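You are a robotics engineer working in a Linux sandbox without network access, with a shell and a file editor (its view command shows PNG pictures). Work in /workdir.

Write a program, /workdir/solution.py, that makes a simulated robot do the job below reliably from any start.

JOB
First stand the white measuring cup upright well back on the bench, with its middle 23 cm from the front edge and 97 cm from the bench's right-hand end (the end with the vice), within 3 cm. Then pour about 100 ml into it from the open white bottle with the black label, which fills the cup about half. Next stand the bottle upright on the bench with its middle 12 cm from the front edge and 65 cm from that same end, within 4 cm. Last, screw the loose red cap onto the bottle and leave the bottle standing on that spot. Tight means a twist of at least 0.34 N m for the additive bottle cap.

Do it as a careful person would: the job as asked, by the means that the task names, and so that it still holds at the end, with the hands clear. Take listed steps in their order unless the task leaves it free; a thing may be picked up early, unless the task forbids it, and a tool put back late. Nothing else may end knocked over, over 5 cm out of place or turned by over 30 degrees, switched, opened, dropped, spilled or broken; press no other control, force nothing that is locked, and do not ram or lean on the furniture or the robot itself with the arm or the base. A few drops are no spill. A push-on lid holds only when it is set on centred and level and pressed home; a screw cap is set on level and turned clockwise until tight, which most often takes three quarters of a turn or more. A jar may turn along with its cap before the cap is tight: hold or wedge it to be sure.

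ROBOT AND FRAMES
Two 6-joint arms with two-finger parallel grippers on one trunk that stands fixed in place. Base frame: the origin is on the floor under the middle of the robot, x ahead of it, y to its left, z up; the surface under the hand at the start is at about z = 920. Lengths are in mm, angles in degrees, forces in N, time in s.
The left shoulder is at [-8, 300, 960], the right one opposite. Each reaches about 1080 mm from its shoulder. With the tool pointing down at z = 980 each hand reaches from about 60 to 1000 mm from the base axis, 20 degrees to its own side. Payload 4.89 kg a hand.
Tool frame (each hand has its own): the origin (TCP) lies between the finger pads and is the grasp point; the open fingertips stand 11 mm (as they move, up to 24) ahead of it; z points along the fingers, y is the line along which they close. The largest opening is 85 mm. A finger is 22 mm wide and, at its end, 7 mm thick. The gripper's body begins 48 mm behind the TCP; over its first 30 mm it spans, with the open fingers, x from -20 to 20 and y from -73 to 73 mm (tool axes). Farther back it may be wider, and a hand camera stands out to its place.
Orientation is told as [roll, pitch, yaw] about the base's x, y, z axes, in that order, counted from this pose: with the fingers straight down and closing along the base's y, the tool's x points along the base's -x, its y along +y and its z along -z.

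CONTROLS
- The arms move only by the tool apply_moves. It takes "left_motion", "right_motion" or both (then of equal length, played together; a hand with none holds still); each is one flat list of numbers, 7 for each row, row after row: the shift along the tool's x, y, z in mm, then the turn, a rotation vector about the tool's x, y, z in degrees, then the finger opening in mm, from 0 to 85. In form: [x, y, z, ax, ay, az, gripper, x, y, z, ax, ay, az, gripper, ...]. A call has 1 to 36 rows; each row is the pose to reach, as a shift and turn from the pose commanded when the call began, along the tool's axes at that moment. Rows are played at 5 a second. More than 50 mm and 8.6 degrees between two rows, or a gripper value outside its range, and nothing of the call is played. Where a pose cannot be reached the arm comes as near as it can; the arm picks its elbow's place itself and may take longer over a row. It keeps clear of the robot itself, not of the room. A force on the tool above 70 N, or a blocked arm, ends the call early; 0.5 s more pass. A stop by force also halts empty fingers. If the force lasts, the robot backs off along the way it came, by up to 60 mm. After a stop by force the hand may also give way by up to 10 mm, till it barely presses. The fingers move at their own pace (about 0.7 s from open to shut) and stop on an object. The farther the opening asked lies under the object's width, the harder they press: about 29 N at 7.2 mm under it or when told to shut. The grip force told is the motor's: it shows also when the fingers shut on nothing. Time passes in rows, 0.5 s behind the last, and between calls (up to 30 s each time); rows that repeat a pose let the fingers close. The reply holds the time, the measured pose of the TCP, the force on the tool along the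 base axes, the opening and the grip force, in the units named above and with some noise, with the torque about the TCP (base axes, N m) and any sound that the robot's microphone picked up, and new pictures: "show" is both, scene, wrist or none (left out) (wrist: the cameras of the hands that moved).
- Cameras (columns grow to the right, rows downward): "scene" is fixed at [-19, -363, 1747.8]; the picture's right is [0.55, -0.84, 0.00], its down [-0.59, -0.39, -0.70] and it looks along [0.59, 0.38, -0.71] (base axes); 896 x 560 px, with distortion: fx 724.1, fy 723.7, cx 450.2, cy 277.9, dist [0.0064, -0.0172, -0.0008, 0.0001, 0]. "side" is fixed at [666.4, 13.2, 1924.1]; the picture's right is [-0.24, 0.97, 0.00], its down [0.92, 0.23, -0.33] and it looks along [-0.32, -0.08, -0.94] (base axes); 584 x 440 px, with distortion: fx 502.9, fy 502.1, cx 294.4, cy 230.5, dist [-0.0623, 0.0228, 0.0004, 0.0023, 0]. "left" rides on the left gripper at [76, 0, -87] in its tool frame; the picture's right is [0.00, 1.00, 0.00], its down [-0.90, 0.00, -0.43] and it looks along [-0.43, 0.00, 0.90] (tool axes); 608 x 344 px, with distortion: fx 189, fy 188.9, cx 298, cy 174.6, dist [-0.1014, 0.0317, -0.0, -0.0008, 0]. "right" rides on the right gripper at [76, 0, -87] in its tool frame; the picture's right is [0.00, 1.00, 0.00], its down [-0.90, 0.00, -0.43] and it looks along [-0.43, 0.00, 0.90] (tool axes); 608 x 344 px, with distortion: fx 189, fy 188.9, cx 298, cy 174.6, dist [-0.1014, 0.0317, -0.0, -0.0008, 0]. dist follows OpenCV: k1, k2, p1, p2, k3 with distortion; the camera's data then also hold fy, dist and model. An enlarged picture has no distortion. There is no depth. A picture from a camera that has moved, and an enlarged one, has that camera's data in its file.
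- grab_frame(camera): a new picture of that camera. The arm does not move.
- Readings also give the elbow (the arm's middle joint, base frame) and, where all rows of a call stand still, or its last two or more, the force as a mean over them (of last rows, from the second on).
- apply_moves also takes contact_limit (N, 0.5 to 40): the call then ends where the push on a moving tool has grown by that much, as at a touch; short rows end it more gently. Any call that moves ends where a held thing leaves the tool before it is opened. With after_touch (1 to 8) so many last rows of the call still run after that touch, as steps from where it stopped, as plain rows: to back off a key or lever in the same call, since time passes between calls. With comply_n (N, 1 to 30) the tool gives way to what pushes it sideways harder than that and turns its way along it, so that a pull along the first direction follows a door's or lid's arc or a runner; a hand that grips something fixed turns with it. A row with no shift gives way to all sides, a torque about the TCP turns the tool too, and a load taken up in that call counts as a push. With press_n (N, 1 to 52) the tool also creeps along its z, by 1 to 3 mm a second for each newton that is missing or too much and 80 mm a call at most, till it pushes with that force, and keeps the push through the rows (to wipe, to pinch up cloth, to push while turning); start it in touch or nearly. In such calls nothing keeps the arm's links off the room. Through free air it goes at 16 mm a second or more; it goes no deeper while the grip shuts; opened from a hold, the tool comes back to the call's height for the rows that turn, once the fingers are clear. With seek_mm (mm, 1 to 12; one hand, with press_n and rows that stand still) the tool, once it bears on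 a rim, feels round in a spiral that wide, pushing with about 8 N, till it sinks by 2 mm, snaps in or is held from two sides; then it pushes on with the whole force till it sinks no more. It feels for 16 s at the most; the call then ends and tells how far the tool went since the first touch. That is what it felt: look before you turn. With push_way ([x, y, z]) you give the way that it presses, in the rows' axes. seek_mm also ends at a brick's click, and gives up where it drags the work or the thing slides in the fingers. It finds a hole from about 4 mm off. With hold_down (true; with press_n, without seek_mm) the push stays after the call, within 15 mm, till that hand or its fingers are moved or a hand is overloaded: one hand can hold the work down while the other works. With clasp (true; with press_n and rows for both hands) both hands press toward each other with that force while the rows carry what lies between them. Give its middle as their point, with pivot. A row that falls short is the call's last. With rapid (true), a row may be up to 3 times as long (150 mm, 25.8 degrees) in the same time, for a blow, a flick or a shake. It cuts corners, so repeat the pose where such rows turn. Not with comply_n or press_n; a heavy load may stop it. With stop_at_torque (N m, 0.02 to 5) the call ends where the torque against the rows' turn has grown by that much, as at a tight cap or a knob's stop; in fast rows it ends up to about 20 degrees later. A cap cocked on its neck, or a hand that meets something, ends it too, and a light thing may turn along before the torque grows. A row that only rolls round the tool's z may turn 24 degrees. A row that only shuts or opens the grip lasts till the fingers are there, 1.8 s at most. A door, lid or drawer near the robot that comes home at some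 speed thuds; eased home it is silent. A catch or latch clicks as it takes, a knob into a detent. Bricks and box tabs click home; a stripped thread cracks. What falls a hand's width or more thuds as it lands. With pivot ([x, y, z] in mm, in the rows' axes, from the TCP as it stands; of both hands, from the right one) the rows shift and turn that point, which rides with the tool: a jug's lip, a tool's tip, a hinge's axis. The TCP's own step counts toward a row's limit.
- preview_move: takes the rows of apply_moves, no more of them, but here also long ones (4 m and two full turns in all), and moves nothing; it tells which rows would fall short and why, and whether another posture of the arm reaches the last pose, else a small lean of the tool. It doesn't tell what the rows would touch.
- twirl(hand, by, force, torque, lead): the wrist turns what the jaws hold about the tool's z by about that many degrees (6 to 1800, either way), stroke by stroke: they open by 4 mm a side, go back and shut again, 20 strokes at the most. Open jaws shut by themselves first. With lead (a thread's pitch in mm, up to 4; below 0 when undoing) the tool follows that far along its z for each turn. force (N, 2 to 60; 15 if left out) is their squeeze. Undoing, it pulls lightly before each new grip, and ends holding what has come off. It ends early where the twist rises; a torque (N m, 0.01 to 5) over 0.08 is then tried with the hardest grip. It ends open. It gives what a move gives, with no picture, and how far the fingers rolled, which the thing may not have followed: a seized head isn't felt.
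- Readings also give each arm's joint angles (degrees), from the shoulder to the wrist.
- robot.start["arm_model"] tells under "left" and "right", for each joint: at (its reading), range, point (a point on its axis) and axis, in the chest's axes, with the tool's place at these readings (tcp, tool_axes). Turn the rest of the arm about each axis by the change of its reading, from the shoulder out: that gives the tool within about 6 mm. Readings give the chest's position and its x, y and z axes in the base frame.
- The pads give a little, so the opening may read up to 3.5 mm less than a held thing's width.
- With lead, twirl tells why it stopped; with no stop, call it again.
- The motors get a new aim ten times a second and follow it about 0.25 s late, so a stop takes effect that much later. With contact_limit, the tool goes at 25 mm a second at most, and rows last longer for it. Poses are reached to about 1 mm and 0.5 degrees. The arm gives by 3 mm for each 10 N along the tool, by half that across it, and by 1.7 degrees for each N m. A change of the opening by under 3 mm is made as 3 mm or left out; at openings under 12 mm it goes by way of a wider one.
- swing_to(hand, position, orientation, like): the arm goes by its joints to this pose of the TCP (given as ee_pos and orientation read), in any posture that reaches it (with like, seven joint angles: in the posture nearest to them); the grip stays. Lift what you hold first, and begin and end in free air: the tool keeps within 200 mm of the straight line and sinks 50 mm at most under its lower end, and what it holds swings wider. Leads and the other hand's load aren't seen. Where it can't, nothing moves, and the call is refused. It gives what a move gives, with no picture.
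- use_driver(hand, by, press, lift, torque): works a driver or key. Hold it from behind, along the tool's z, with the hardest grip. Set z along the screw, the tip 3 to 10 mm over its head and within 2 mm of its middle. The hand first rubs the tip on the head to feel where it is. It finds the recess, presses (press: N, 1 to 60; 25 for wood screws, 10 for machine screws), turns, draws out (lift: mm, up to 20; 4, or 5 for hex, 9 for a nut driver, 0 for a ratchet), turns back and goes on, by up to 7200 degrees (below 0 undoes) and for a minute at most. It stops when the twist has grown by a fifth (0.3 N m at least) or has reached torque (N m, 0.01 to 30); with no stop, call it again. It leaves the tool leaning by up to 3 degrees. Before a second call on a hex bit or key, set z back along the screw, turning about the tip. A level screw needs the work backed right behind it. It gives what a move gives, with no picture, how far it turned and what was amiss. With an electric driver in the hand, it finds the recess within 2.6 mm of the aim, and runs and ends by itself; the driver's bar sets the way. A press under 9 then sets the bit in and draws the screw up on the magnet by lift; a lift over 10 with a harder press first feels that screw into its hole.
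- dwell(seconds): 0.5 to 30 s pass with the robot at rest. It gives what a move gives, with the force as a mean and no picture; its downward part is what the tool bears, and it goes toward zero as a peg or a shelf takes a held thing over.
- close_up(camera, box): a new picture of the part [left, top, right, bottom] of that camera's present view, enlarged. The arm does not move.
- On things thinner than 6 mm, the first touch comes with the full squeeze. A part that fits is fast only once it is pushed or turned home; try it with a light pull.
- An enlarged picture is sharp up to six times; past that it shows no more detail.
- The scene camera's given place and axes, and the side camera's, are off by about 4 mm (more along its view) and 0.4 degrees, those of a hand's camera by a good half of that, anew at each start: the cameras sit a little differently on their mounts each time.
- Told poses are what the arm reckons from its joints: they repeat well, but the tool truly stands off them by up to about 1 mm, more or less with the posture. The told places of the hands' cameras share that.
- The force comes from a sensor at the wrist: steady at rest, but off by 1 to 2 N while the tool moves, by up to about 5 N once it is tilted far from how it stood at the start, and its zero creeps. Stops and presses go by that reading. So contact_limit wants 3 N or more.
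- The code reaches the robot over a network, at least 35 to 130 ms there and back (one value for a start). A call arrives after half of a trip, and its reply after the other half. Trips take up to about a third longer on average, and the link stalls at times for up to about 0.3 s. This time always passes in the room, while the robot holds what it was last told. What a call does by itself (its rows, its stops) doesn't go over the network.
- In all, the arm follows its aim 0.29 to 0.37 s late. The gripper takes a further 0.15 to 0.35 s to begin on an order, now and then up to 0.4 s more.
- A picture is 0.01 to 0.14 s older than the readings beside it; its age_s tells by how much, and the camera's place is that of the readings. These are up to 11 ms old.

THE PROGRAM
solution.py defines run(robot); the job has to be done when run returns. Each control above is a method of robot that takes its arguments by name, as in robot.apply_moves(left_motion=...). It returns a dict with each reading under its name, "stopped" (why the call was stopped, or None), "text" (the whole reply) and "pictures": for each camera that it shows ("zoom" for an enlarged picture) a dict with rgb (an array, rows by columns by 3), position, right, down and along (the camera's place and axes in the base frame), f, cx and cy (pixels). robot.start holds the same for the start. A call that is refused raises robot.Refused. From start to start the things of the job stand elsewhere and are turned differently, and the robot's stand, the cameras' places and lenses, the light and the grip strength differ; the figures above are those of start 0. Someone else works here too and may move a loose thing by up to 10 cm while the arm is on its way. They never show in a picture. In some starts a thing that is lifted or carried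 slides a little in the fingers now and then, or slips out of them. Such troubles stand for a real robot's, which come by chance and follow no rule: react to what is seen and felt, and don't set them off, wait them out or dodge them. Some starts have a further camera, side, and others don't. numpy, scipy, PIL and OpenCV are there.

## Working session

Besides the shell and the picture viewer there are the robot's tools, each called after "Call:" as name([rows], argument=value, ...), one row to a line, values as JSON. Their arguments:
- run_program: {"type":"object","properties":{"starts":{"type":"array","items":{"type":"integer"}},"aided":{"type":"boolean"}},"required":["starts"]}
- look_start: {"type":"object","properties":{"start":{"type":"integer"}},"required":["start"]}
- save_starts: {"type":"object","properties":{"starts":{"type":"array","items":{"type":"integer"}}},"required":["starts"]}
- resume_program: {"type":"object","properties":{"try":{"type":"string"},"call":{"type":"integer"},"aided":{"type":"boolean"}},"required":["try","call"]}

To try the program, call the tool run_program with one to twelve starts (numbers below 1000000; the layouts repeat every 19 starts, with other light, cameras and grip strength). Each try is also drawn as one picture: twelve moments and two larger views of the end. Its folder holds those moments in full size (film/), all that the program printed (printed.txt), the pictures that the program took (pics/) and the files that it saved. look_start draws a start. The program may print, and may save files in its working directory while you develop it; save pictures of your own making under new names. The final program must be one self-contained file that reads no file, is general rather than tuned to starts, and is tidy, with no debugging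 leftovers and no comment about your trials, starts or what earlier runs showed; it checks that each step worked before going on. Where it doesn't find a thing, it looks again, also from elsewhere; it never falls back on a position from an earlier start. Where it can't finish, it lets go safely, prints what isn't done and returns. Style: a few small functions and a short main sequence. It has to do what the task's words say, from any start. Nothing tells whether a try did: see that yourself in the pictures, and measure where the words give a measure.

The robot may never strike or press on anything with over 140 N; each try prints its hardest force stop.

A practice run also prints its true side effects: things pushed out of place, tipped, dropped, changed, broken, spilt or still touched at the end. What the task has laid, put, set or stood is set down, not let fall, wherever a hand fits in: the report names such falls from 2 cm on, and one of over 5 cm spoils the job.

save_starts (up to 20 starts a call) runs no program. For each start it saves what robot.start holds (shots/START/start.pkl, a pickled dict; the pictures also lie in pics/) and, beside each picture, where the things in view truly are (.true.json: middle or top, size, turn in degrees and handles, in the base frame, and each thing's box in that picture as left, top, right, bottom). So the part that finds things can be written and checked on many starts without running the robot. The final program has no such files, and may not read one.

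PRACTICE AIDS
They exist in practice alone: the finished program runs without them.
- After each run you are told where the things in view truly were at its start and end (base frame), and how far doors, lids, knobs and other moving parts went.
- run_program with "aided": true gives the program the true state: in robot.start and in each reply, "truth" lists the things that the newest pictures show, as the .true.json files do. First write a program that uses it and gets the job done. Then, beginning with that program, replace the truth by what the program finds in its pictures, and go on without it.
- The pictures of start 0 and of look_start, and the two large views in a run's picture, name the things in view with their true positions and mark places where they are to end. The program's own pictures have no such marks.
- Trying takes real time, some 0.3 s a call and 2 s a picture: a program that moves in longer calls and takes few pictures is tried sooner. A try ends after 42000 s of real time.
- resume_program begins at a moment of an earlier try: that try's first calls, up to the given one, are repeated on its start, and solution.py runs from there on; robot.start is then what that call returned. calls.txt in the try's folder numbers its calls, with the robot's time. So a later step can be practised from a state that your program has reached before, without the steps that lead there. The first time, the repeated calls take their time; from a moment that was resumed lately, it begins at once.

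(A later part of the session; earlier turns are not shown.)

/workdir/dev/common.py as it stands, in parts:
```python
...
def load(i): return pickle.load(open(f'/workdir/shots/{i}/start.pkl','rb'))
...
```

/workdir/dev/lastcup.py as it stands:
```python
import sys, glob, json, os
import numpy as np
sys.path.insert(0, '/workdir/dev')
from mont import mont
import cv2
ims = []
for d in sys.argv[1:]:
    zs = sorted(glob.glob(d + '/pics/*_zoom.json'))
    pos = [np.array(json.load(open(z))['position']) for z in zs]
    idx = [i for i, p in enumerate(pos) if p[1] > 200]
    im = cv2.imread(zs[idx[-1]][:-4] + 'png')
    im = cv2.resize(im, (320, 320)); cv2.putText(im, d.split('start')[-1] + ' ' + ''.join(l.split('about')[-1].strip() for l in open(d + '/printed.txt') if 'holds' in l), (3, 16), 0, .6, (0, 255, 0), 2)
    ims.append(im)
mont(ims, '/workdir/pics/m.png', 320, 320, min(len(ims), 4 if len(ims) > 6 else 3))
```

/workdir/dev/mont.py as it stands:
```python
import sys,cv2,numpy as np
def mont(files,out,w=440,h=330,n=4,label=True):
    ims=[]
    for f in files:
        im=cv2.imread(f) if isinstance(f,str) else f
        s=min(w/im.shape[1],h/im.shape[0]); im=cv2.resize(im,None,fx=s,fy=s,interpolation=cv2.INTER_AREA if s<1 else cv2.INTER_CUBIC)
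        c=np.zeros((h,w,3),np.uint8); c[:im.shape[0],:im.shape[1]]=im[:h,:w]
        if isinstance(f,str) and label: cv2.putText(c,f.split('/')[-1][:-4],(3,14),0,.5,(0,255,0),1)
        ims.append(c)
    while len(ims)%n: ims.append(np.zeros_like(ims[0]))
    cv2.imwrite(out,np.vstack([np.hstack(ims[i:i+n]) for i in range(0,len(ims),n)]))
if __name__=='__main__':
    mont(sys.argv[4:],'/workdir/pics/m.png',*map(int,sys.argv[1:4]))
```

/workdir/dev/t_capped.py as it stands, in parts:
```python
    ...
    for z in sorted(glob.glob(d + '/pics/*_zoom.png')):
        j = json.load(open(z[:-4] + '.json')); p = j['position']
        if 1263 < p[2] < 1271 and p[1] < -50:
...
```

View /workdir/pics/m31.png

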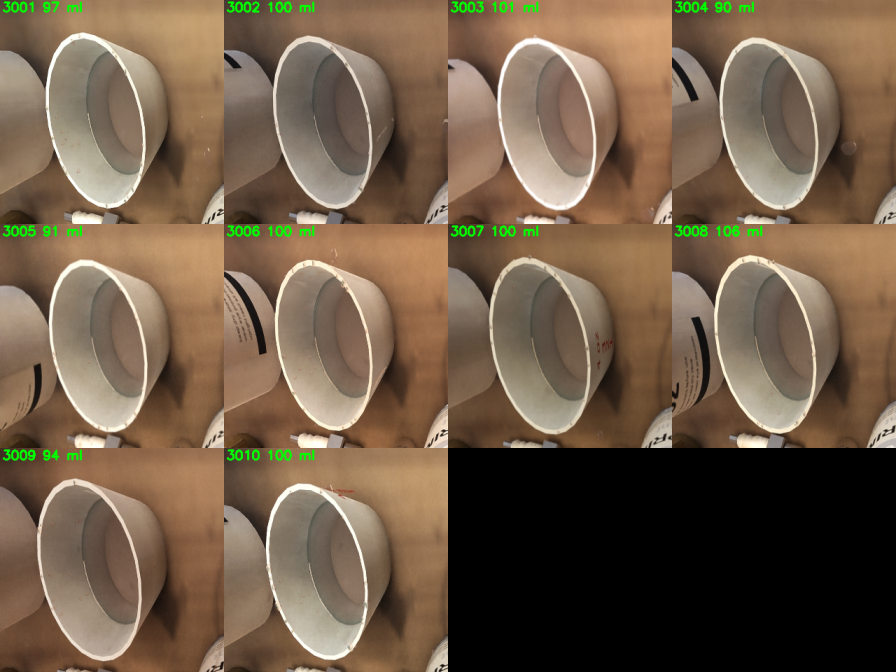

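Call:
run_program(starts=[3011,3012,3013,3014,3015,3016,3017,3018,3019])

```text
start 3011: the program ran to its end; ended at 230 s after 222 calls; force stops 0; side effects: none; picture: runs/032_start3011/film.png
truly, at the start (base frame, mm): measuring cup middle [551.0, 124.0, 960.0], turned -171.0 degrees; long workbench top [830.0, 450.0, 920.0], turned -180.0 degrees; additive bottle middle [649.0, -185.0, 1020.0], turned 28.0 degrees; additive bottle cap middle [520.0, -300.0, 929.0], turned 180.0 degrees; bench vice screw handle middle [708.0, -314.0, 1001.0], turned to 840.0 degrees (shut 0.0, open 4800.0); spark plug middle [683.0, 142.0, 930.0], turned -100.0 degrees; paint tin middle [700.0, 300.0, 975.0], turned -90.0 degrees; socket middle [694.0, 230.0, 938.0], turned -88.0 degrees; carburettor middle [700.0, 40.0, 949.0], turned -90.0 degrees; bench vice jaw middle [785.0, -320.0, 999.0], slid to 14.0 (shut 0.0, open 80.0); socket case lid middle [538.0, -610.0, 956.0], turned to -0.0 degrees (shut 0.0, open 115.0); socket case middle [540.0, -610.0, 931.0], turned -90.0 degrees; socket middle [693.0, 381.0, 937.0], turned -86.0 degrees
truly, at the end (base frame, mm): measuring cup middle [610.0, 199.0, 960.0], turned -170.0 degrees; long workbench top [830.0, 450.0, 920.0], turned -180.0 degrees; additive bottle middle [501.0, -117.0, 1020.0], turned 30.0 degrees; paint tin middle [700.0, 300.0, 975.0], turned -90.0 degrees; socket case lid middle [538.0, -610.0, 956.0], turned to -0.0 degrees (shut 0.0, open 115.0); additive bottle cap middle [501.0, -117.0, 1129.0], turned -86.0 degrees; socket middle [694.0, 230.0, 938.0], turned -88.0 degrees; spark plug middle [683.0, 142.0, 930.0], turned -100.0 degrees; carburettor middle [700.0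, 40.0, 949.0], turned -90.0 degrees; socket case middle [540.0, -610.0, 931.0], turned -90.0 degrees; sooty spark plug middle [783.0, 142.0, 930.0], turned -85.0 degrees; bench vice screw handle middle [708.0, -314.0, 1001.0], turned to 840.0 degrees (shut 0.0, open 4800.0); socket middle [693.0, 381.0, 937.0], turned -86.0 degrees; screwdriver middle [821.0, 176.0, 931.0], turned -93.0 degrees; piston middle [759.0, 389.0, 946.0], turned -92.0 degrees; fitted spark plug middle [870.0, 340.0, 991.0], turned -176.0 degrees
truly, parts that move: bench vice screw handle turns from 0 (shut) to 4800 (open) degrees: 840 at the start, 840 to 840 on the way, 840 at the end; bench vice jaw slides from 0 (shut) to 80 (open) mm: 14 at the start, 14 to 14 on the way, 14 at the end; socket case lid turns from 0 (shut) to 115 (open) degrees: -0 at the start, -0 to -0 on the way, -0 at the end; chain splitter lever turns from 0 (shut) to 70 (open) degrees: -0 at the start, -0 to -0 on the way, -0 at the end; chain splitter ram slides from 0 (shut) to 28 (open) mm: -0 at the start, -0 to -0 on the way, -0 at the end; spark test button slides from 0 (shut) to 5 (open) mm: -0 at the start, -0 to -0 on the way, -0 at the end
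the cup holds about 101 ml
the job is done

start 3012: the program ran to its end; ended at 220 s after 222 calls; force stops 0; side effects: none; picture: runs/032_start3012/film.png
truly, at the start (base frame, mm): measuring cup middle [526.0, -20.0, 960.0], turned 3.0 degrees; long workbench top [830.0, 400.0, 920.0], turned 180.0 degrees; additive bottle middle [535.0, -144.0, 1020.0], turned -173.0 degrees; spark plug middle [683.0, 92.0, 930.0], turned -100.0 degrees; carburettor middle [700.0, -10.0, 949.0], turned -90.0 degrees; socket middle [694.0, 180.0, 938.0], turned -88.0 degrees; paint tin middle [700.0, 250.0, 975.0], turned -90.0 degrees
truly, at the end (base frame, mm): measuring cup middle [607.0, 152.0, 960.0], turned 3.0 degrees; long workbench top [830.0, 400.0, 920.0], turned 180.0 degrees; additive bottle middle [499.0, -168.0, 1020.0], turned 180.0 degrees; paint tin middle [700.0, 250.0, 975.0], turned -90.0 degrees; additive bottle cap middle [499.0, -168.0, 1130.0], turned -93.0 degrees; socket middle [694.0, 180.0, 938.0], turned -88.0 degrees; spark plug middle [683.0, 92.0, 930.0], turned -100.0 degrees; socket case lid middle [538.0, -660.0, 956.0], turned to -0.0 degrees (shut 0.0, open 115.0); carburettor middle [700.0, -10.0, 949.0], turned -90.0 degrees; bench vice screw handle middle [708.0, -364.0, 1001.0], turned to 840.0 degrees (shut 0.0, open 4800.0); sooty spark plug middle [783.0, 91.0, 930.0], turned -85.0 degrees; socket middle [693.0, 331.0, 937.0], turned -86.0 degrees; socket case middle [540.0, -660.0, 931.0], turned -90.0 degrees; screwdriver middle [821.0, 125.0, 931.0], turned -93.0 degrees; piston middle [759.0, 339.0, 946.0], turned -92.0 degrees; fitted spark plug middle [870.0, 290.0, 991.0], turned -176.0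 degrees
truly, parts that move: bench vice screw handle turns from 0 (shut) to 4800 (open) degrees: 840 at the start, 840 to 840 on the way, 840 at the end; bench vice jaw slides from 0 (shut) to 80 (open) mm: 14 at the start, 14 to 14 on the way, 14 at the end; chain splitter ram slides from 0 (shut) to 28 (open) mm: -0 at the start, -0 to -0 on the way, -0 at the end; chain splitter lever turns from 0 (shut) to 70 (open) degrees: -0 at the start, -0 to -0 on the way, -0 at the end; socket case lid turns from 0 (shut) to 115 (open) degrees: -0 at the start, -0 to -0 on the way, -0 at the end; spark test button slides from 0 (shut) to 5 (open) mm: -0 at the start, -0 to -0 on the way, -0 at the end
the cup holds about 101 ml
the job is done

start 3013: the program ran to its end; ended at 229 s after 226 calls; force stops 0; side effects: none; picture: runs/032_start3013/film.png
truly, at the start (base frame, mm): measuring cup middle [466.0, -151.0, 960.0], turned -174.0 degrees; additive bottle middle [631.0, -214.0, 1020.0], turned 153.0 degrees
truly, at the end (base frame, mm): measuring cup middle [656.0, 151.0, 960.0], turned -173.0 degrees; additive bottle middle [545.0, -170.0, 1020.0], turned 149.0 degrees; paint tin middle [750.0, 250.0, 975.0], turned -90.0 degrees; additive bottle cap middle [545.0, -170.0, 1130.0], turned -90.0 degrees; socket middle [744.0, 180.0, 938.0], turned -88.0 degrees; spark plug middle [733.0, 92.0, 930.0], turned -100.0 degrees; carburettor middle [750.0, -10.0, 949.0], turned -90.0 degrees; socket case lid middle [588.0, -660.0, 956.0], turned to -0.0 degrees (shut 0.0, open 115.0); sooty spark plug middle [833.0, 91.0, 930.0], turned -85.0 degrees; socket middle [743.0, 331.0, 937.0], turned -86.0 degrees; screwdriver middle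 [871.0, 125.0, 931.0], turned -93.0 degrees; piston middle [809.0, 339.0, 946.0], turned -92.0 degrees; bench vice screw handle middle [758.0, -364.0, 1001.0], turned to 840.0 degrees (shut 0.0, open 4800.0); socket case middle [590.0, -660.0, 931.0], turned -90.0 degrees; fitted spark plug middle [920.0, 290.0, 991.0], turned -176.0 degrees; socket middle [740.0, 375.0, 937.0], turned -87.0 degrees
truly, parts that move: bench vice screw handle turns from 0 (shut) to 4800 (open) degrees: 840 at the start, 840 to 840 on the way, 840 at the end; bench vice jaw slides from 0 (shut) to 80 (open) mm: 14 at the start, 14 to 14 on the way, 14 at the end; socket case lid turns from 0 (shut) to 115 (open) degrees: -0 at the start, -0 to -0 on the way, -0 at the end; spark test button slides from 0 (shut) to 5 (open) mm: -0 at the start, -0 to -0 on the way, -0 at the end
the cup holds about 97 ml
the job is done

start 3014: the program ran to its end; ended at 218 s after 225 calls; force stops 0; side effects: none; picture: runs/032_start3014/film.png
truly, at the start (base frame, mm): measuring cup middle [557.0, 138.0, 960.0], turned -179.0 degrees; long workbench top [830.0, 450.0, 920.0], turned 180.0 degrees; additive bottle middle [611.0, -166.0, 1020.0], turned 4.0 degrees
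truly, at the end (base frame, mm): measuring cup middle [610.0, 197.0, 960.0], turned -179.0 degrees; long workbench top [830.0, 450.0, 920.0], turned 180.0 degrees; additive bottle middle [509.0, -125.0, 1020.0], turned 0.0 degrees; paint tin middle [700.0, 300.0, 975.0], turned -90.0 degrees; socket case lid middle [538.0, -610.0, 956.0], turned to -0.0 degrees (shut 0.0, open 115.0); additive bottle cap middle [509.0, -125.0, 1129.0], turned -97.0 degrees; socket middle [694.0, 230.0, 938.0], turned -88.0 degrees; spark plug middle [683.0, 142.0, 930.0], turned -100.0 degrees; carburettor middle [700.0, 40.0, 949.0], turned -90.0 degrees; socket case middle [540.0, -610.0, 931.0], turned -90.0 degrees; sooty spark plug middle [783.0, 141.0, 930.0], turned -85.0 degrees; bench vice screw handle middle [708.0, -314.0, 1001.0], turned to 840.0 degrees (shut 0.0, open 4800.0); socket middle [693.0, 381.0, 937.0], turned -86.0 degrees; screwdriver middle [821.0, 175.0, 931.0], turned -93.0 degrees; piston middle [759.0, 389.0, 946.0], turned -92.0 degrees; fitted spark plug middle [870.0, 340.0, 991.0], turned -176.0 degrees
truly, parts that move: bench vice screw handle turns from 0 (shut) to 4800 (open) degrees: 840 at the start, 840 to 840 on the way, 840 at the end; bench vice jaw slides from 0 (shut) to 80 (open) mm: 14 at the start, 14 to 14 on the way, 14 at the end; chain splitter lever turns from 0 (shut) to 70 (open) degrees: -0 at the start, -0 to -0 on the way, -0 at the end; chain splitter ram slides from 0 (shut) to 28 (open) mm: -0 at the start, -0 to -0 on the way, -0 at the end; socket case lid turns from 0 (shut) to 115 (open) degrees: -0 at the start, -0 to -0 on the way, -0 at the end; spark test button slides from 0 (shut) to 5 (open) mm: -0 at the start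, -0 to -0 on the way, -0 at the end
the cup holds about 100 ml
the job is done

start 3015: the program ran to its end; ended at 235 s after 213 calls; force stops 0; side effects: none; picture: runs/032_start3015/film.png
truly, at the start (base frame, mm): measuring cup middle [619.0, 46.0, 960.0], turned 175.0 degrees; additive bottle middle [644.0, -42.0, 1020.0], turned -85.0 degrees; paint tin middle [750.0, 250.0, 975.0], turned -90.0 degrees; socket middle [744.0, 180.0, 938.0], turned -88.0 degrees
truly, at the end (base frame, mm): measuring cup middle [656.0, 150.0, 960.0], turned 176.0 degrees; long workbench top [880.0, 400.0, 920.0], turned 180.0 degrees; additive bottle middle [549.0, -171.0, 1020.0], turned -90.0 degrees; paint tin middle [750.0, 250.0, 975.0], turned -90.0 degrees; additive bottle cap middle [549.0, -171.0, 1130.0], turned -95.0 degrees; socket middle [744.0, 180.0, 938.0], turned -88.0 degrees; spark plug middle [733.0, 92.0, 930.0], turned -100.0 degrees; carburettor middle [750.0, -10.0, 949.0], turned -90.0 degrees; socket case lid middle [588.0, -660.0, 956.0], turned to -0.0 degrees (shut 0.0, open 115.0); sooty spark plug middle [833.0, 91.0, 930.0], turned -85.0 degrees; socket middle [743.0, 331.0, 937.0], turned -86.0 degrees; screwdriver middle [871.0, 125.0, 931.0], turned -93.0 degrees; piston middle [809.0, 339.0, 946.0], turned -92.0 degrees; bench vice screw handle middle [758.0, -364.0, 1001.0], turned to 840.0 degrees (shut 0.0, open 4800.0); socket case middle [590.0, -660.0, 931.0], turned -90.0 degrees; fitted spark plug middle [920.0, 290.0, 991.0], turned -176.0 degrees
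truly, parts that move: bench vice screw handle turns from 0 (shut) to 4800 (open) degrees: 840 at the start, 840 to 840 on the way, 840 at the end; bench vice jaw slides from 0 (shut) to 80 (open) mm: 14 at the start, 14 to 14 on the way, 14 at the end; socket case lid turns from 0 (shut) to 115 (open) degrees: -0 at the start, -0 to -0 on the way, -0 at the end; spark test button slides from 0 (shut) to 5 (open) mm: -0 at the start, -0 to -0 on the way, -0 at the end
the cup holds about 100 ml
the job is done

start 3016: the program ran to its end; ended at 224 s after 226 calls; force stops 0; side effects: none; picture: runs/032_start3016/film.png
truly, at the start (base frame, mm): measuring cup middle [613.0, -83.0, 960.0], turned 97.0 degrees; long workbench top [830.0, 400.0, 920.0], turned 180.0 degrees; additive bottle middle [520.0, -179.0, 1020.0], turned -162.0 degrees; additive bottle cap middle [520.0, -350.0, 929.0], turned 180.0 degrees; bench vice screw handle middle [708.0, -364.0, 1001.0], turned to 840.0 degrees (shut 0.0, open 4800.0)
truly, at the end (base frame, mm): measuring cup middle [608.0, 152.0, 960.0], turned 97.0 degrees; long workbench top [830.0, 400.0, 920.0], turned 180.0 degrees; additive bottle middle [498.0, -169.0, 1020.0], turned -172.0 degrees; paint tin middle [700.0, 250.0, 975.0], turned -90.0 degrees; additive bottle cap middle [498.0, -169.0, 1130.0], turned -94.0 degrees; socket middle [694.0, 180.0, 938.0], turned -88.0 degrees; spark plug middle [683.0, 92.0, 930.0], turned -100.0 degrees; socket case lid middle [538.0, -660.0, 956.0], turned to -0.0 degrees (shut 0.0, open 115.0); carburettor middle [700.0, -10.0, 949.0], turned -90.0 degrees; bench vice screw handle middle [708.0, -364.0, 1001.0], turned to 840.0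 degrees (shut 0.0, open 4800.0); sooty spark plug middle [783.0, 91.0, 930.0], turned -85.0 degrees; socket middle [693.0, 331.0, 937.0], turned -86.0 degrees; socket case middle [540.0, -660.0, 931.0], turned -90.0 degrees; screwdriver middle [821.0, 125.0, 931.0], turned -93.0 degrees; piston middle [759.0, 339.0, 946.0], turned -92.0 degrees; fitted spark plug middle [870.0, 290.0, 991.0], turned -176.0 degrees
truly, parts that move: bench vice screw handle turns from 0 (shut) to 4800 (open) degrees: 840 at the start, 840 to 840 on the way, 840 at the end; bench vice jaw slides from 0 (shut) to 80 (open) mm: 14 at the start, 14 to 14 on the way, 14 at the end; chain splitter lever turns from 0 (shut) to 70 (open) degrees: -0 at the start, -0 to -0 on the way, -0 at the end; chain splitter ram slides from 0 (shut) to 28 (open) mm: -0 at the start, -0 to -0 on the way, -0 at the end; socket case lid turns from 0 (shut) to 115 (open) degrees: -0 at the start, -0 to -0 on the way, -0 at the end; spark test button slides from 0 (shut) to 5 (open) mm: -0 at the start, -0 to -0 on the way, -0 at the end
the cup holds about 97 ml
the job is done

start 3017: the program ran to its end; ended at 213 s after 224 calls; force stops 0; side effects: none; picture: runs/032_start3017/film.png
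truly, at the start (base frame, mm): measuring cup middle [497.0, 62.0, 960.0], turned 102.0 degrees; long workbench top [830.0, 450.0, 920.0], turned -180.0 degrees; additive bottle middle [596.0, -278.0, 1020.0], turned 24.0 degrees; additive bottle cap middle [520.0, -300.0, 929.0], turned 180.0 degrees; bench vice screw handle middle [708.0, -314.0, 1001.0], turned to 840.0 degrees (shut 0.0, open 4800.0); socket case lid middle [538.0, -610.0, 956.0], turned to -0.0 degrees (shut 0.0, open 115.0); socket case middle [540.0, -610.0, 931.0], turned -90.0 degrees; bench vice jaw middle [785.0, -320.0, 999.0], slid to 14.0 (shut 0.0, open 80.0)
truly, at the end (base frame, mm): measuring cup middle [609.0, 201.0, 960.0], turned 104.0 degrees; long workbench top [830.0, 450.0, 920.0], turned -180.0 degrees; additive bottle middle [497.0, -118.0, 1020.0], turned 20.0 degrees; paint tin middle [700.0, 300.0, 975.0], turned -90.0 degrees; socket case lid middle [538.0, -610.0, 956.0], turned to -0.0 degrees (shut 0.0, open 115.0); socket middle [694.0, 230.0, 938.0], turned -88.0 degrees; additive bottle cap middle [497.0, -118.0, 1130.0], turned -93.0 degrees; spark plug middle [683.0, 142.0, 930.0], turned -100.0 degrees; carburettor middle [700.0, 40.0, 949.0], turned -90.0 degrees; socket case middle [540.0, -610.0, 931.0], turned -90.0 degrees; sooty spark plug middle [783.0, 142.0, 930.0], turned -85.0 degrees; socket middle [693.0, 381.0, 937.0], turned -86.0 degrees; bench vice screw handle middle [708.0, -314.0, 1001.0], turned to 840.0 degrees (shut 0.0, open 4800.0); screwdriver middle [821.0, 176.0, 931.0], turned -93.0 degrees; piston middle [759.0, 389.0, 946.0], turned -92.0 degrees; fitted spark plug middle [870.0, 340.0, 991.0], turned -176.0 degrees
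truly, parts that move: bench vice screw handle turns from 0 (shut) to 4800 (open) degrees: 840 at the start, 840 to 840 on the way, 840 at the end; socket case lid turns from 0 (shut) to 115 (open) degrees: -0 at the start, -0 to -0 on the way, -0 at the end; bench vice jaw slides from 0 (shut) to 80 (open) mm: 14 at the start, 14 to 14 on the way, 14 at the end; chain splitter lever turns from 0 (shut) to 70 (open) degrees: -0 at the start, -0 to -0 on the way, -0 at the end; chain splitter ram slides from 0 (shut) to 28 (open) mm: -0 at the start, -0 to -0 on the way, -0 at the end; spark test button slides from 0 (shut) to 5 (open) mm: -0 at the start, -0 to -0 on the way, -0 at the end
the cup holds about 99 ml
the job is done

start 3018: the program ran to its end; ended at 243 s after 238 calls; force stops 0; side effects: none; picture: runs/032_start3018/film.png
truly, at the start (base frame, mm): measuring cup middle [462.0, -173.0, 960.0], turned 10.0 degrees; long workbench top [830.0, 450.0, 920.0], turned -180.0 degrees; additive bottle middle [701.0, -402.0, 1020.0], turned -18.0 degrees; additive bottle cap middle [520.0, -300.0, 929.0], turned 180.0 degrees; carburettor middle [700.0, 40.0, 949.0], turned -90.0 degrees; socket case lid middle [538.0, -610.0, 956.0], turned to -0.0 degrees (shut 0.0, open 115.0); spark plug middle [683.0, 142.0, 930.0], turned -100.0 degrees; bench vice screw handle middle [708.0, -314.0, 1001.0], turned to 840.0 degrees (shut 0.0, open 4800.0)
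truly, at the end (base frame, mm): measuring cup middle [608.0, 201.0, 960.0], turned 10.0 degrees; long workbench top [830.0, 450.0, 920.0], turned -180.0 degrees; additive bottle middle [501.0, -122.0, 1020.0], turned -25.0 degrees; paint tin middle [700.0, 300.0, 975.0], turned -90.0 degrees; socket case lid middle [538.0, -610.0, 956.0], turned to -0.0 degrees (shut 0.0, open 115.0); socket middle [694.0, 230.0, 938.0], turned -88.0 degrees; additive bottle cap middle [501.0, -122.0, 1130.0], turned -94.0 degrees; spark plug middle [683.0, 142.0, 930.0], turned -100.0 degrees; carburettor middle [700.0, 40.0, 949.0], turned -90.0 degrees; socket case middle [540.0, -610.0, 931.0], turned -90.0 degrees; sooty spark plug middle [783.0, 142.0, 930.0], turned -85.0 degrees; socket middle [693.0, 381.0, 937.0], turned -86.0 degrees; bench vice screw handle middle [708.0, -314.0, 1001.0], turned to 840.0 degrees (shut 0.0, open 4800.0); screwdriver middle [821.0, 176.0, 931.0], turned -93.0 degrees; piston middle [759.0, 389.0, 946.0], turned -92.0 degrees; fitted spark plug middle [870.0, 340.0, 991.0], turned -176.0 degrees
truly, parts that move: socket case lid turns from 0 (shut) to 115 (open) degrees: -0 at the start, -0 to -0 on the way, -0 at the end; bench vice screw handle turns from 0 (shut) to 4800 (open) degrees: 840 at the start, 840 to 840 on the way, 840 at the end; bench vice jaw slides from 0 (shut) to 80 (open) mm: 14 at the start, 14 to 14 on the way, 14 at the end; chain splitter lever turns from 0 (shut) to 70 (open) degrees: -0 at the start, -0 to -0 on the way, -0 at the end; chain splitter ram slides from 0 (shut) to 28 (open) mm: -0 at the start, -0 to -0 on the way, -0 at the end; spark test button slides from 0 (shut) to 5 (open) mm: -0 at the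 start, -0 to -0 on the way, -0 at the end
the cup holds about 99 ml
the job is done

start 3019: the program ran to its end; ended at 293 s after 283 calls; force stops 0; side effects: none; picture: runs/032_start3019/film.png
truly, at the start (base frame, mm): measuring cup middle [575.0, 186.0, 960.0], turned 103.0 degrees; long workbench top [830.0, 450.0, 920.0], turned 180.0 degrees; additive bottle middle [495.0, -213.0, 1020.0], turned -121.0 degrees; additive bottle cap middle [520.0, -300.0, 929.0], turned 180.0 degrees; spark plug middle [683.0, 142.0, 930.0], turned -100.0 degrees; paint tin middle [700.0, 300.0, 975.0], turned -90.0 degrees; carburettor middle [700.0, 40.0, 949.0], turned -90.0 degrees; socket middle [694.0, 230.0, 938.0], turned -88.0 degrees; bench vice screw handle middle [708.0, -314.0, 1001.0], turned to 840.0 degrees (shut 0.0, open 4800.0); socket middle [693.0, 381.0, 937.0], turned -86.0 degrees; sooty spark plug middle [783.0, 141.0, 930.0], turned -85.0 degrees
truly, at the end (base frame, mm): measuring cup middle [609.0, 199.0, 960.0], turned 104.0 degrees; long workbench top [830.0, 450.0, 920.0], turned 180.0 degrees; additive bottle middle [503.0, -121.0, 1020.0], turned -120.0 degrees; paint tin middle [700.0, 300.0, 975.0], turned -90.0 degrees; socket case lid middle [538.0, -610.0, 956.0], turned to -0.0 degrees (shut 0.0, open 115.0); additive bottle cap middle [503.0, -121.0, 1130.0], turned -85.0 degrees; socket middle [694.0, 230.0, 938.0], turned -88.0 degrees; spark plug middle [683.0, 142.0, 930.0], turned -100.0 degrees; carburettor middle [700.0, 40.0, 949.0], turned -90.0 degrees; socket case middle [540.0, -610.0, 931.0], turned -90.0 degrees; sooty spark plug middle [783.0, 141.0, 930.0], turned -85.0 degrees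; socket middle [693.0, 381.0, 937.0], turned -86.0 degrees; bench vice screw handle middle [708.0, -314.0, 1001.0], turned to 840.0 degrees (shut 0.0, open 4800.0); screwdriver middle [821.0, 175.0, 931.0], turned -93.0 degrees; piston middle [759.0, 389.0, 946.0], turned -92.0 degrees; fitted spark plug middle [870.0, 340.0, 991.0], turned -176.0 degrees
truly, parts that move: bench vice screw handle turns from 0 (shut) to 4800 (open) degrees: 840 at the start, 840 to 840 on the way, 840 at the end; bench vice jaw slides from 0 (shut) to 80 (open) mm: 14 at the start, 14 to 14 on the way, 14 at the end; chain splitter lever turns from 0 (shut) to 70 (open) degrees: -0 at the start, -0 to -0 on the way, -0 at the end; chain splitter ram slides from 0 (shut) to 28 (open) mm: -0 at the start, -0 to -0 on the way, -0 at the end; socket case lid turns from 0 (shut) to 115 (open) degrees: -0 at the start, -0 to -0 on the way, -0 at the end; spark test button slides from 0 (shut) to 5 (open) mm: -0 at the start, -0 to -0 on the way, -0 at the end
the cup holds about 100 ml
the right hand was stopped: stopped in row 4 (right hand): the held thing left the tool; the commanded pose is now the measured one
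the job is done
```

```bash
cd /workdir && cmp solution.py dev/sol_v31.py && echo same; wc -l solution.py; ls -d runs/032_* runs/031_*; python3 dev/lastcup.py runs/032_start*; ls runs/032_start3019; cat runs/032_start3019/printed.txt | tail -40
```

```text
same
853 solution.py
runs/031_start3001
runs/031_start3002
runs/031_start3003
runs/031_start3004
runs/031_start3005
runs/031_start3006
runs/031_start3007
runs/031_start3008
runs/031_start3009
runs/031_start3010
runs/032_start3011
runs/032_start3012
runs/032_start3013
runs/032_start3014
runs/032_start3015
runs/032_start3016
runs/032_start3017
runs/032_start3018
runs/032_start3019
calls.txt
film
film.png
pics
printed.txt
solution.py
the cup holds about 100 ml
the right hand was stopped: stopped in row 4 (right hand): the held thing left the tool; the commanded pose is now the measured one
the job is done
```

View /workdir/pics/m.png

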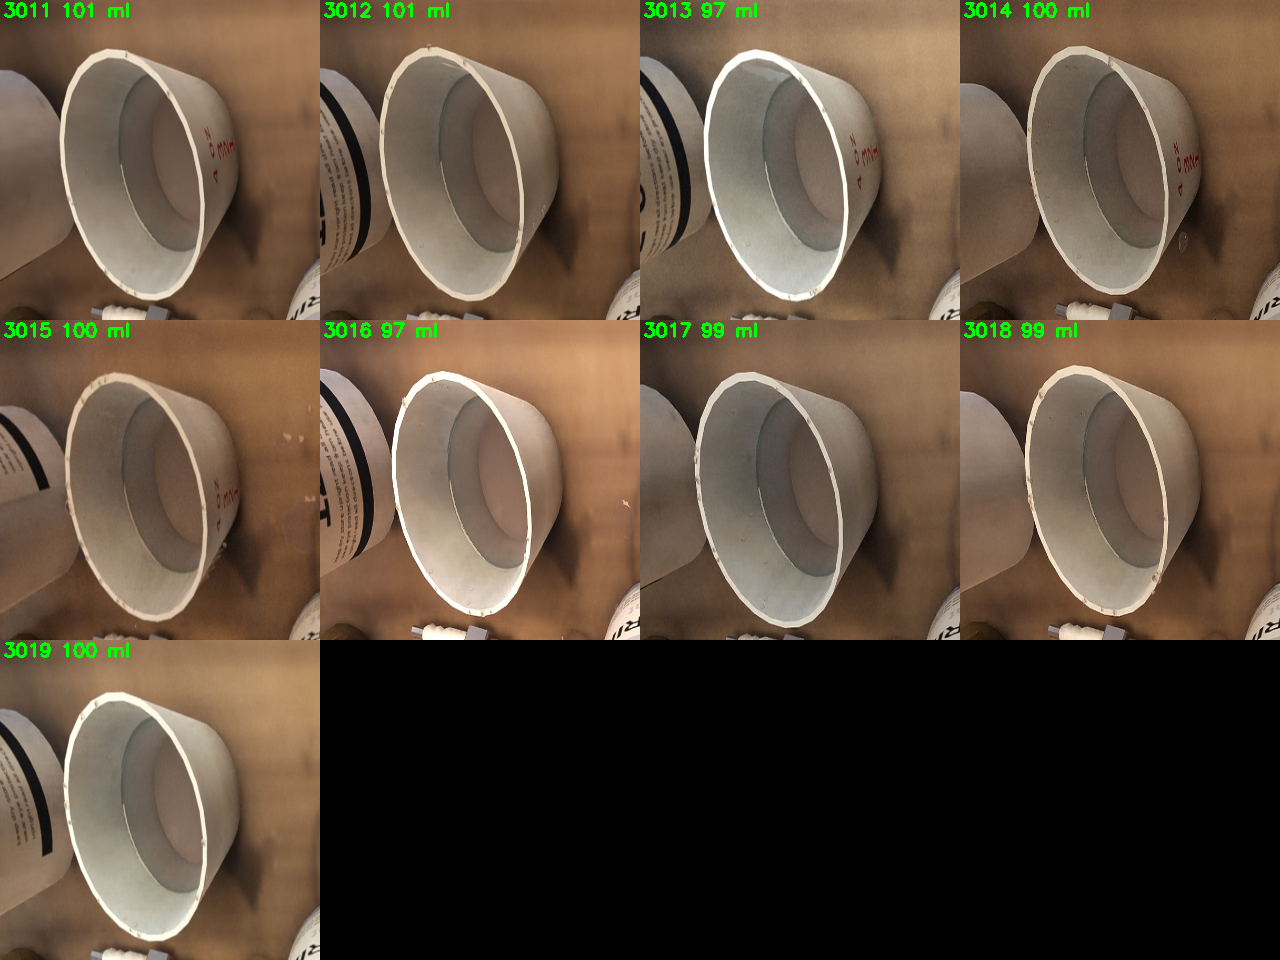

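View /workdir/runs/032_start3019/film.png

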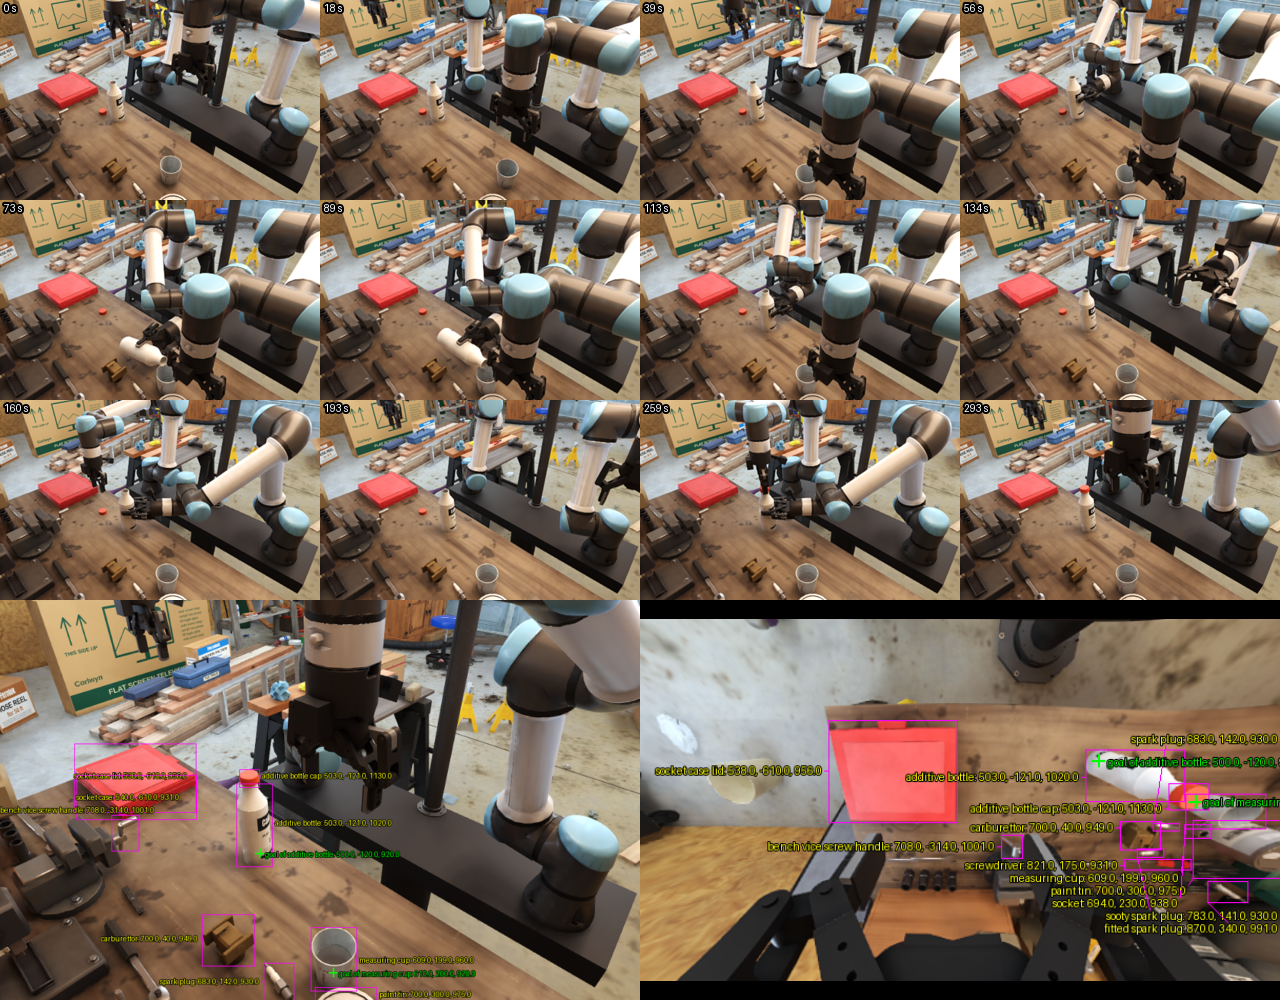

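```bash
cd /workdir && tail -70 runs/032_start3019/calls.txt | cut -c1-200; ls runs/032_start3019/film runs/032_start3019/pics | tail -60; for d in runs/031_* runs/032_*; do echo "== $d: $(tr '\n' '|' < $d/printed.txt)"; done
```

```text
214 178.2 s apply_moves
215 182.5 s swing_to
216 184.1 s apply_moves
217 186.4 s apply_moves
218 186.4 s grab_frame
219 188.8 s apply_moves
220 188.8 s grab_frame
221 190.8 s apply_moves
222 190.8 s grab_frame
223 192.8 s apply_moves
224 192.9 s grab_frame
225 195.1 s apply_moves
226 199.5 s swing_to
227 200.4 s apply_moves
228 202.9 s apply_moves
229 203.0 s grab_frame
230 204.8 s apply_moves
231 204.8 s grab_frame
232 206.0 s apply_moves
233 206.1 s grab_frame
234 207.5 s apply_moves
235 207.6 s grab_frame
236 208.6 s apply_moves
237 211.2 s apply_moves
238 211.2 s grab_frame
239 213.9 s apply_moves
240 213.9 s close_up
241 215.2 s apply_moves
242 215.2 s close_up
243 216.2 s apply_moves
244 217.8 s apply_moves
245 217.8 s grab_frame
246 219.2 s apply_moves
247 219.2 s grab_frame
248 220.6 s apply_moves
249 220.7 s close_up
250 222.1 s apply_moves
251 223.8 s apply_moves
252 223.9 s close_up
253 225.9 s apply_moves
254 225.9 s close_up
255 227.7 s apply_moves
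256 227.8 s close_up
257 228.8 s apply_moves
258 228.8 s close_up
259 230.5 s apply_moves
260 259.1 s twirl
261 260.4 s apply_moves
262 262.0 s apply_moves
263 263.9 s apply_moves
264 264.0 s close_up
265 265.4 s apply_moves
266 266.4 s apply_moves
267 267.9 s apply_moves
268 269.1 s apply_moves
269 270.0 s apply_moves
270 271.4 s apply_moves
271 273.7 s apply_moves
272 275.3 s apply_moves
273 276.4 s apply_moves
274 276.5 s grab_frame
275 278.5 s apply_moves
276 280.9 s apply_moves
277 285.2 s swing_to
278 286.8 s apply_moves
279 288.9 s apply_moves
280 288.9 s grab_frame
281 290.6 s apply_moves
282 291.7 s apply_moves
283 292.9 s apply_moves
207_left.json
207_left.png
211_left.json
211_left.png
213_zoom.json
213_zoom.png
215_zoom.json
215_zoom.png
219_right.json
219_right.png
221_right.json
221_right.png
223_zoom.json
223_zoom.png
226_zoom.json
226_zoom.png
237_zoom.json
237_zoom.png
246_right.json
246_right.png
248_right.json
248_right.png
250_left.json
250_left.png
253_left.json
253_left.png
258_left.json
258_left.png
261_left.json
261_left.png
263_left.json
263_left.png
265_left.json
265_left.png
268_left.json
268_left.png
271_zoom.json
271_zoom.png
273_zoom.json
273_zoom.png
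276_right.json
276_right.png
278_right.json
278_right.png
280_zoom.json
280_zoom.png
283_zoom.json
283_zoom.png
286_zoom.json
286_zoom.png
288_zoom.json
288_zoom.png
290_zoom.json
290_zoom.png
297_zoom.json
297_zoom.png
308_left.json
308_left.png
315_left.json
315_left.png
== runs/031_start3001: the cup holds about 97 ml|the job is done|
== runs/031_start3002: the cup holds about 100 ml|the job is done|
== runs/031_start3003: the cup holds about 101 ml|the job is done|
== runs/031_start3004: the cup holds about 90 ml|the job is done|
== runs/031_start3005: the cup holds about 91 ml|the job is done|
== runs/031_start3006: the bottle slipped in the fingers|the cup holds about 100 ml|the job is done|
== runs/031_start3007: the cup holds about 100 ml|the job is done|
== runs/031_start3008: the cup holds about 106 ml|the job is done|
== runs/031_start3009: the cup holds about 94 ml|the job is done|
== runs/031_start3010: the cup holds about 100 ml|the job is done|
== runs/032_start3011: the cup holds about 101 ml|the job is done|
== runs/032_start3012: the cup holds about 101 ml|the job is done|
== runs/032_start3013: the cup holds about 97 ml|the job is done|
== runs/032_start3014: the cup holds about 100 ml|the job is done|
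== runs/032_start3015: the cup holds about 100 ml|the job is done|
== runs/032_start3016: the cup holds about 97 ml|the job is done|
== runs/032_start3017: the cup holds about 99 ml|the job is done|
== runs/032_start3018: the cup holds about 99 ml|the job is done|
== runs/032_start3019: the cup holds about 100 ml|the right hand was stopped: stopped in row 4 (right hand): the held thing left the tool; the commanded pose is now the measured one|the job is done|
```

```bash
cd /workdir && sed -n 185,216p runs/032_start3019/calls.txt; python3 - <<'E'
import cv2, numpy as np, json
d='runs/032_start3019/pics/'
names=['219_right','221_right','223_zoom','226_zoom','237_zoom','246_right','248_right','250_left','253_left','276_right','278_right','280_zoom']
T=[]
for n in names:
    im=cv2.imread(d+n+'.png'); j=json.load(open(d+n+'.json'))
    print(n, np.round(j.get('position',[0,0,0])))
    h,w=im.shape[:2]; s=min(420/w,280/h); im=cv2.resize(im,(int(w*s),int(h*s)))
    t=np.zeros((280,420,3),np.uint8); t[:im.shape[0],:im.shape[1]]=im
    cv2.putText(t,n,(4,18),0,0.6,(0,255,0),2); T.append(t)
cv2.imwrite('pics/m3019.png',np.vstack([np.hstack(T[i:i+3]) for i in range(0,12,3)]))
E
```

```text
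185 142.2 s apply_moves
186 144.6 s apply_moves
187 144.7 s grab_frame
188 147.1 s apply_moves
189 147.2 s close_up
190 148.5 s apply_moves
191 148.5 s close_up
192 149.5 s apply_moves
193 151.1 s apply_moves
194 151.1 s grab_frame
195 152.5 s apply_moves
196 152.6 s grab_frame
197 153.9 s apply_moves
198 154.0 s close_up
199 155.4 s apply_moves
200 157.1 s apply_moves
201 157.2 s close_up
202 158.7 s apply_moves
203 160.4 s apply_moves
204 161.8 s apply_moves
205 163.1 s apply_moves
206 164.7 s apply_moves
207 166.4 s apply_moves
208 167.6 s apply_moves
209 170.1 s apply_moves
210 170.2 s close_up
211 171.5 s apply_moves
212 173.9 s apply_moves
213 175.8 s apply_moves
214 178.2 s apply_moves
215 182.5 s swing_to
216 184.1 s apply_moves
219_right [ 447. -300. 1261.]
221_right [ 446. -303. 1151.]
223_zoom [ 445. -301. 1086.]
226_zoom [ 444. -301. 1031.]
237_zoom [ 429. -123. 1264.]
246_right [ 455. -180. 1386.]
248_right [ 376. -531. 1387.]
250_left [ 455.  219. 1387.]
253_left [ 373.  450. 1386.]
276_right [ 446. -304. 1262.]
278_right [ 445. -302. 1150.]
280_zoom [ 445. -303. 1086.]
```

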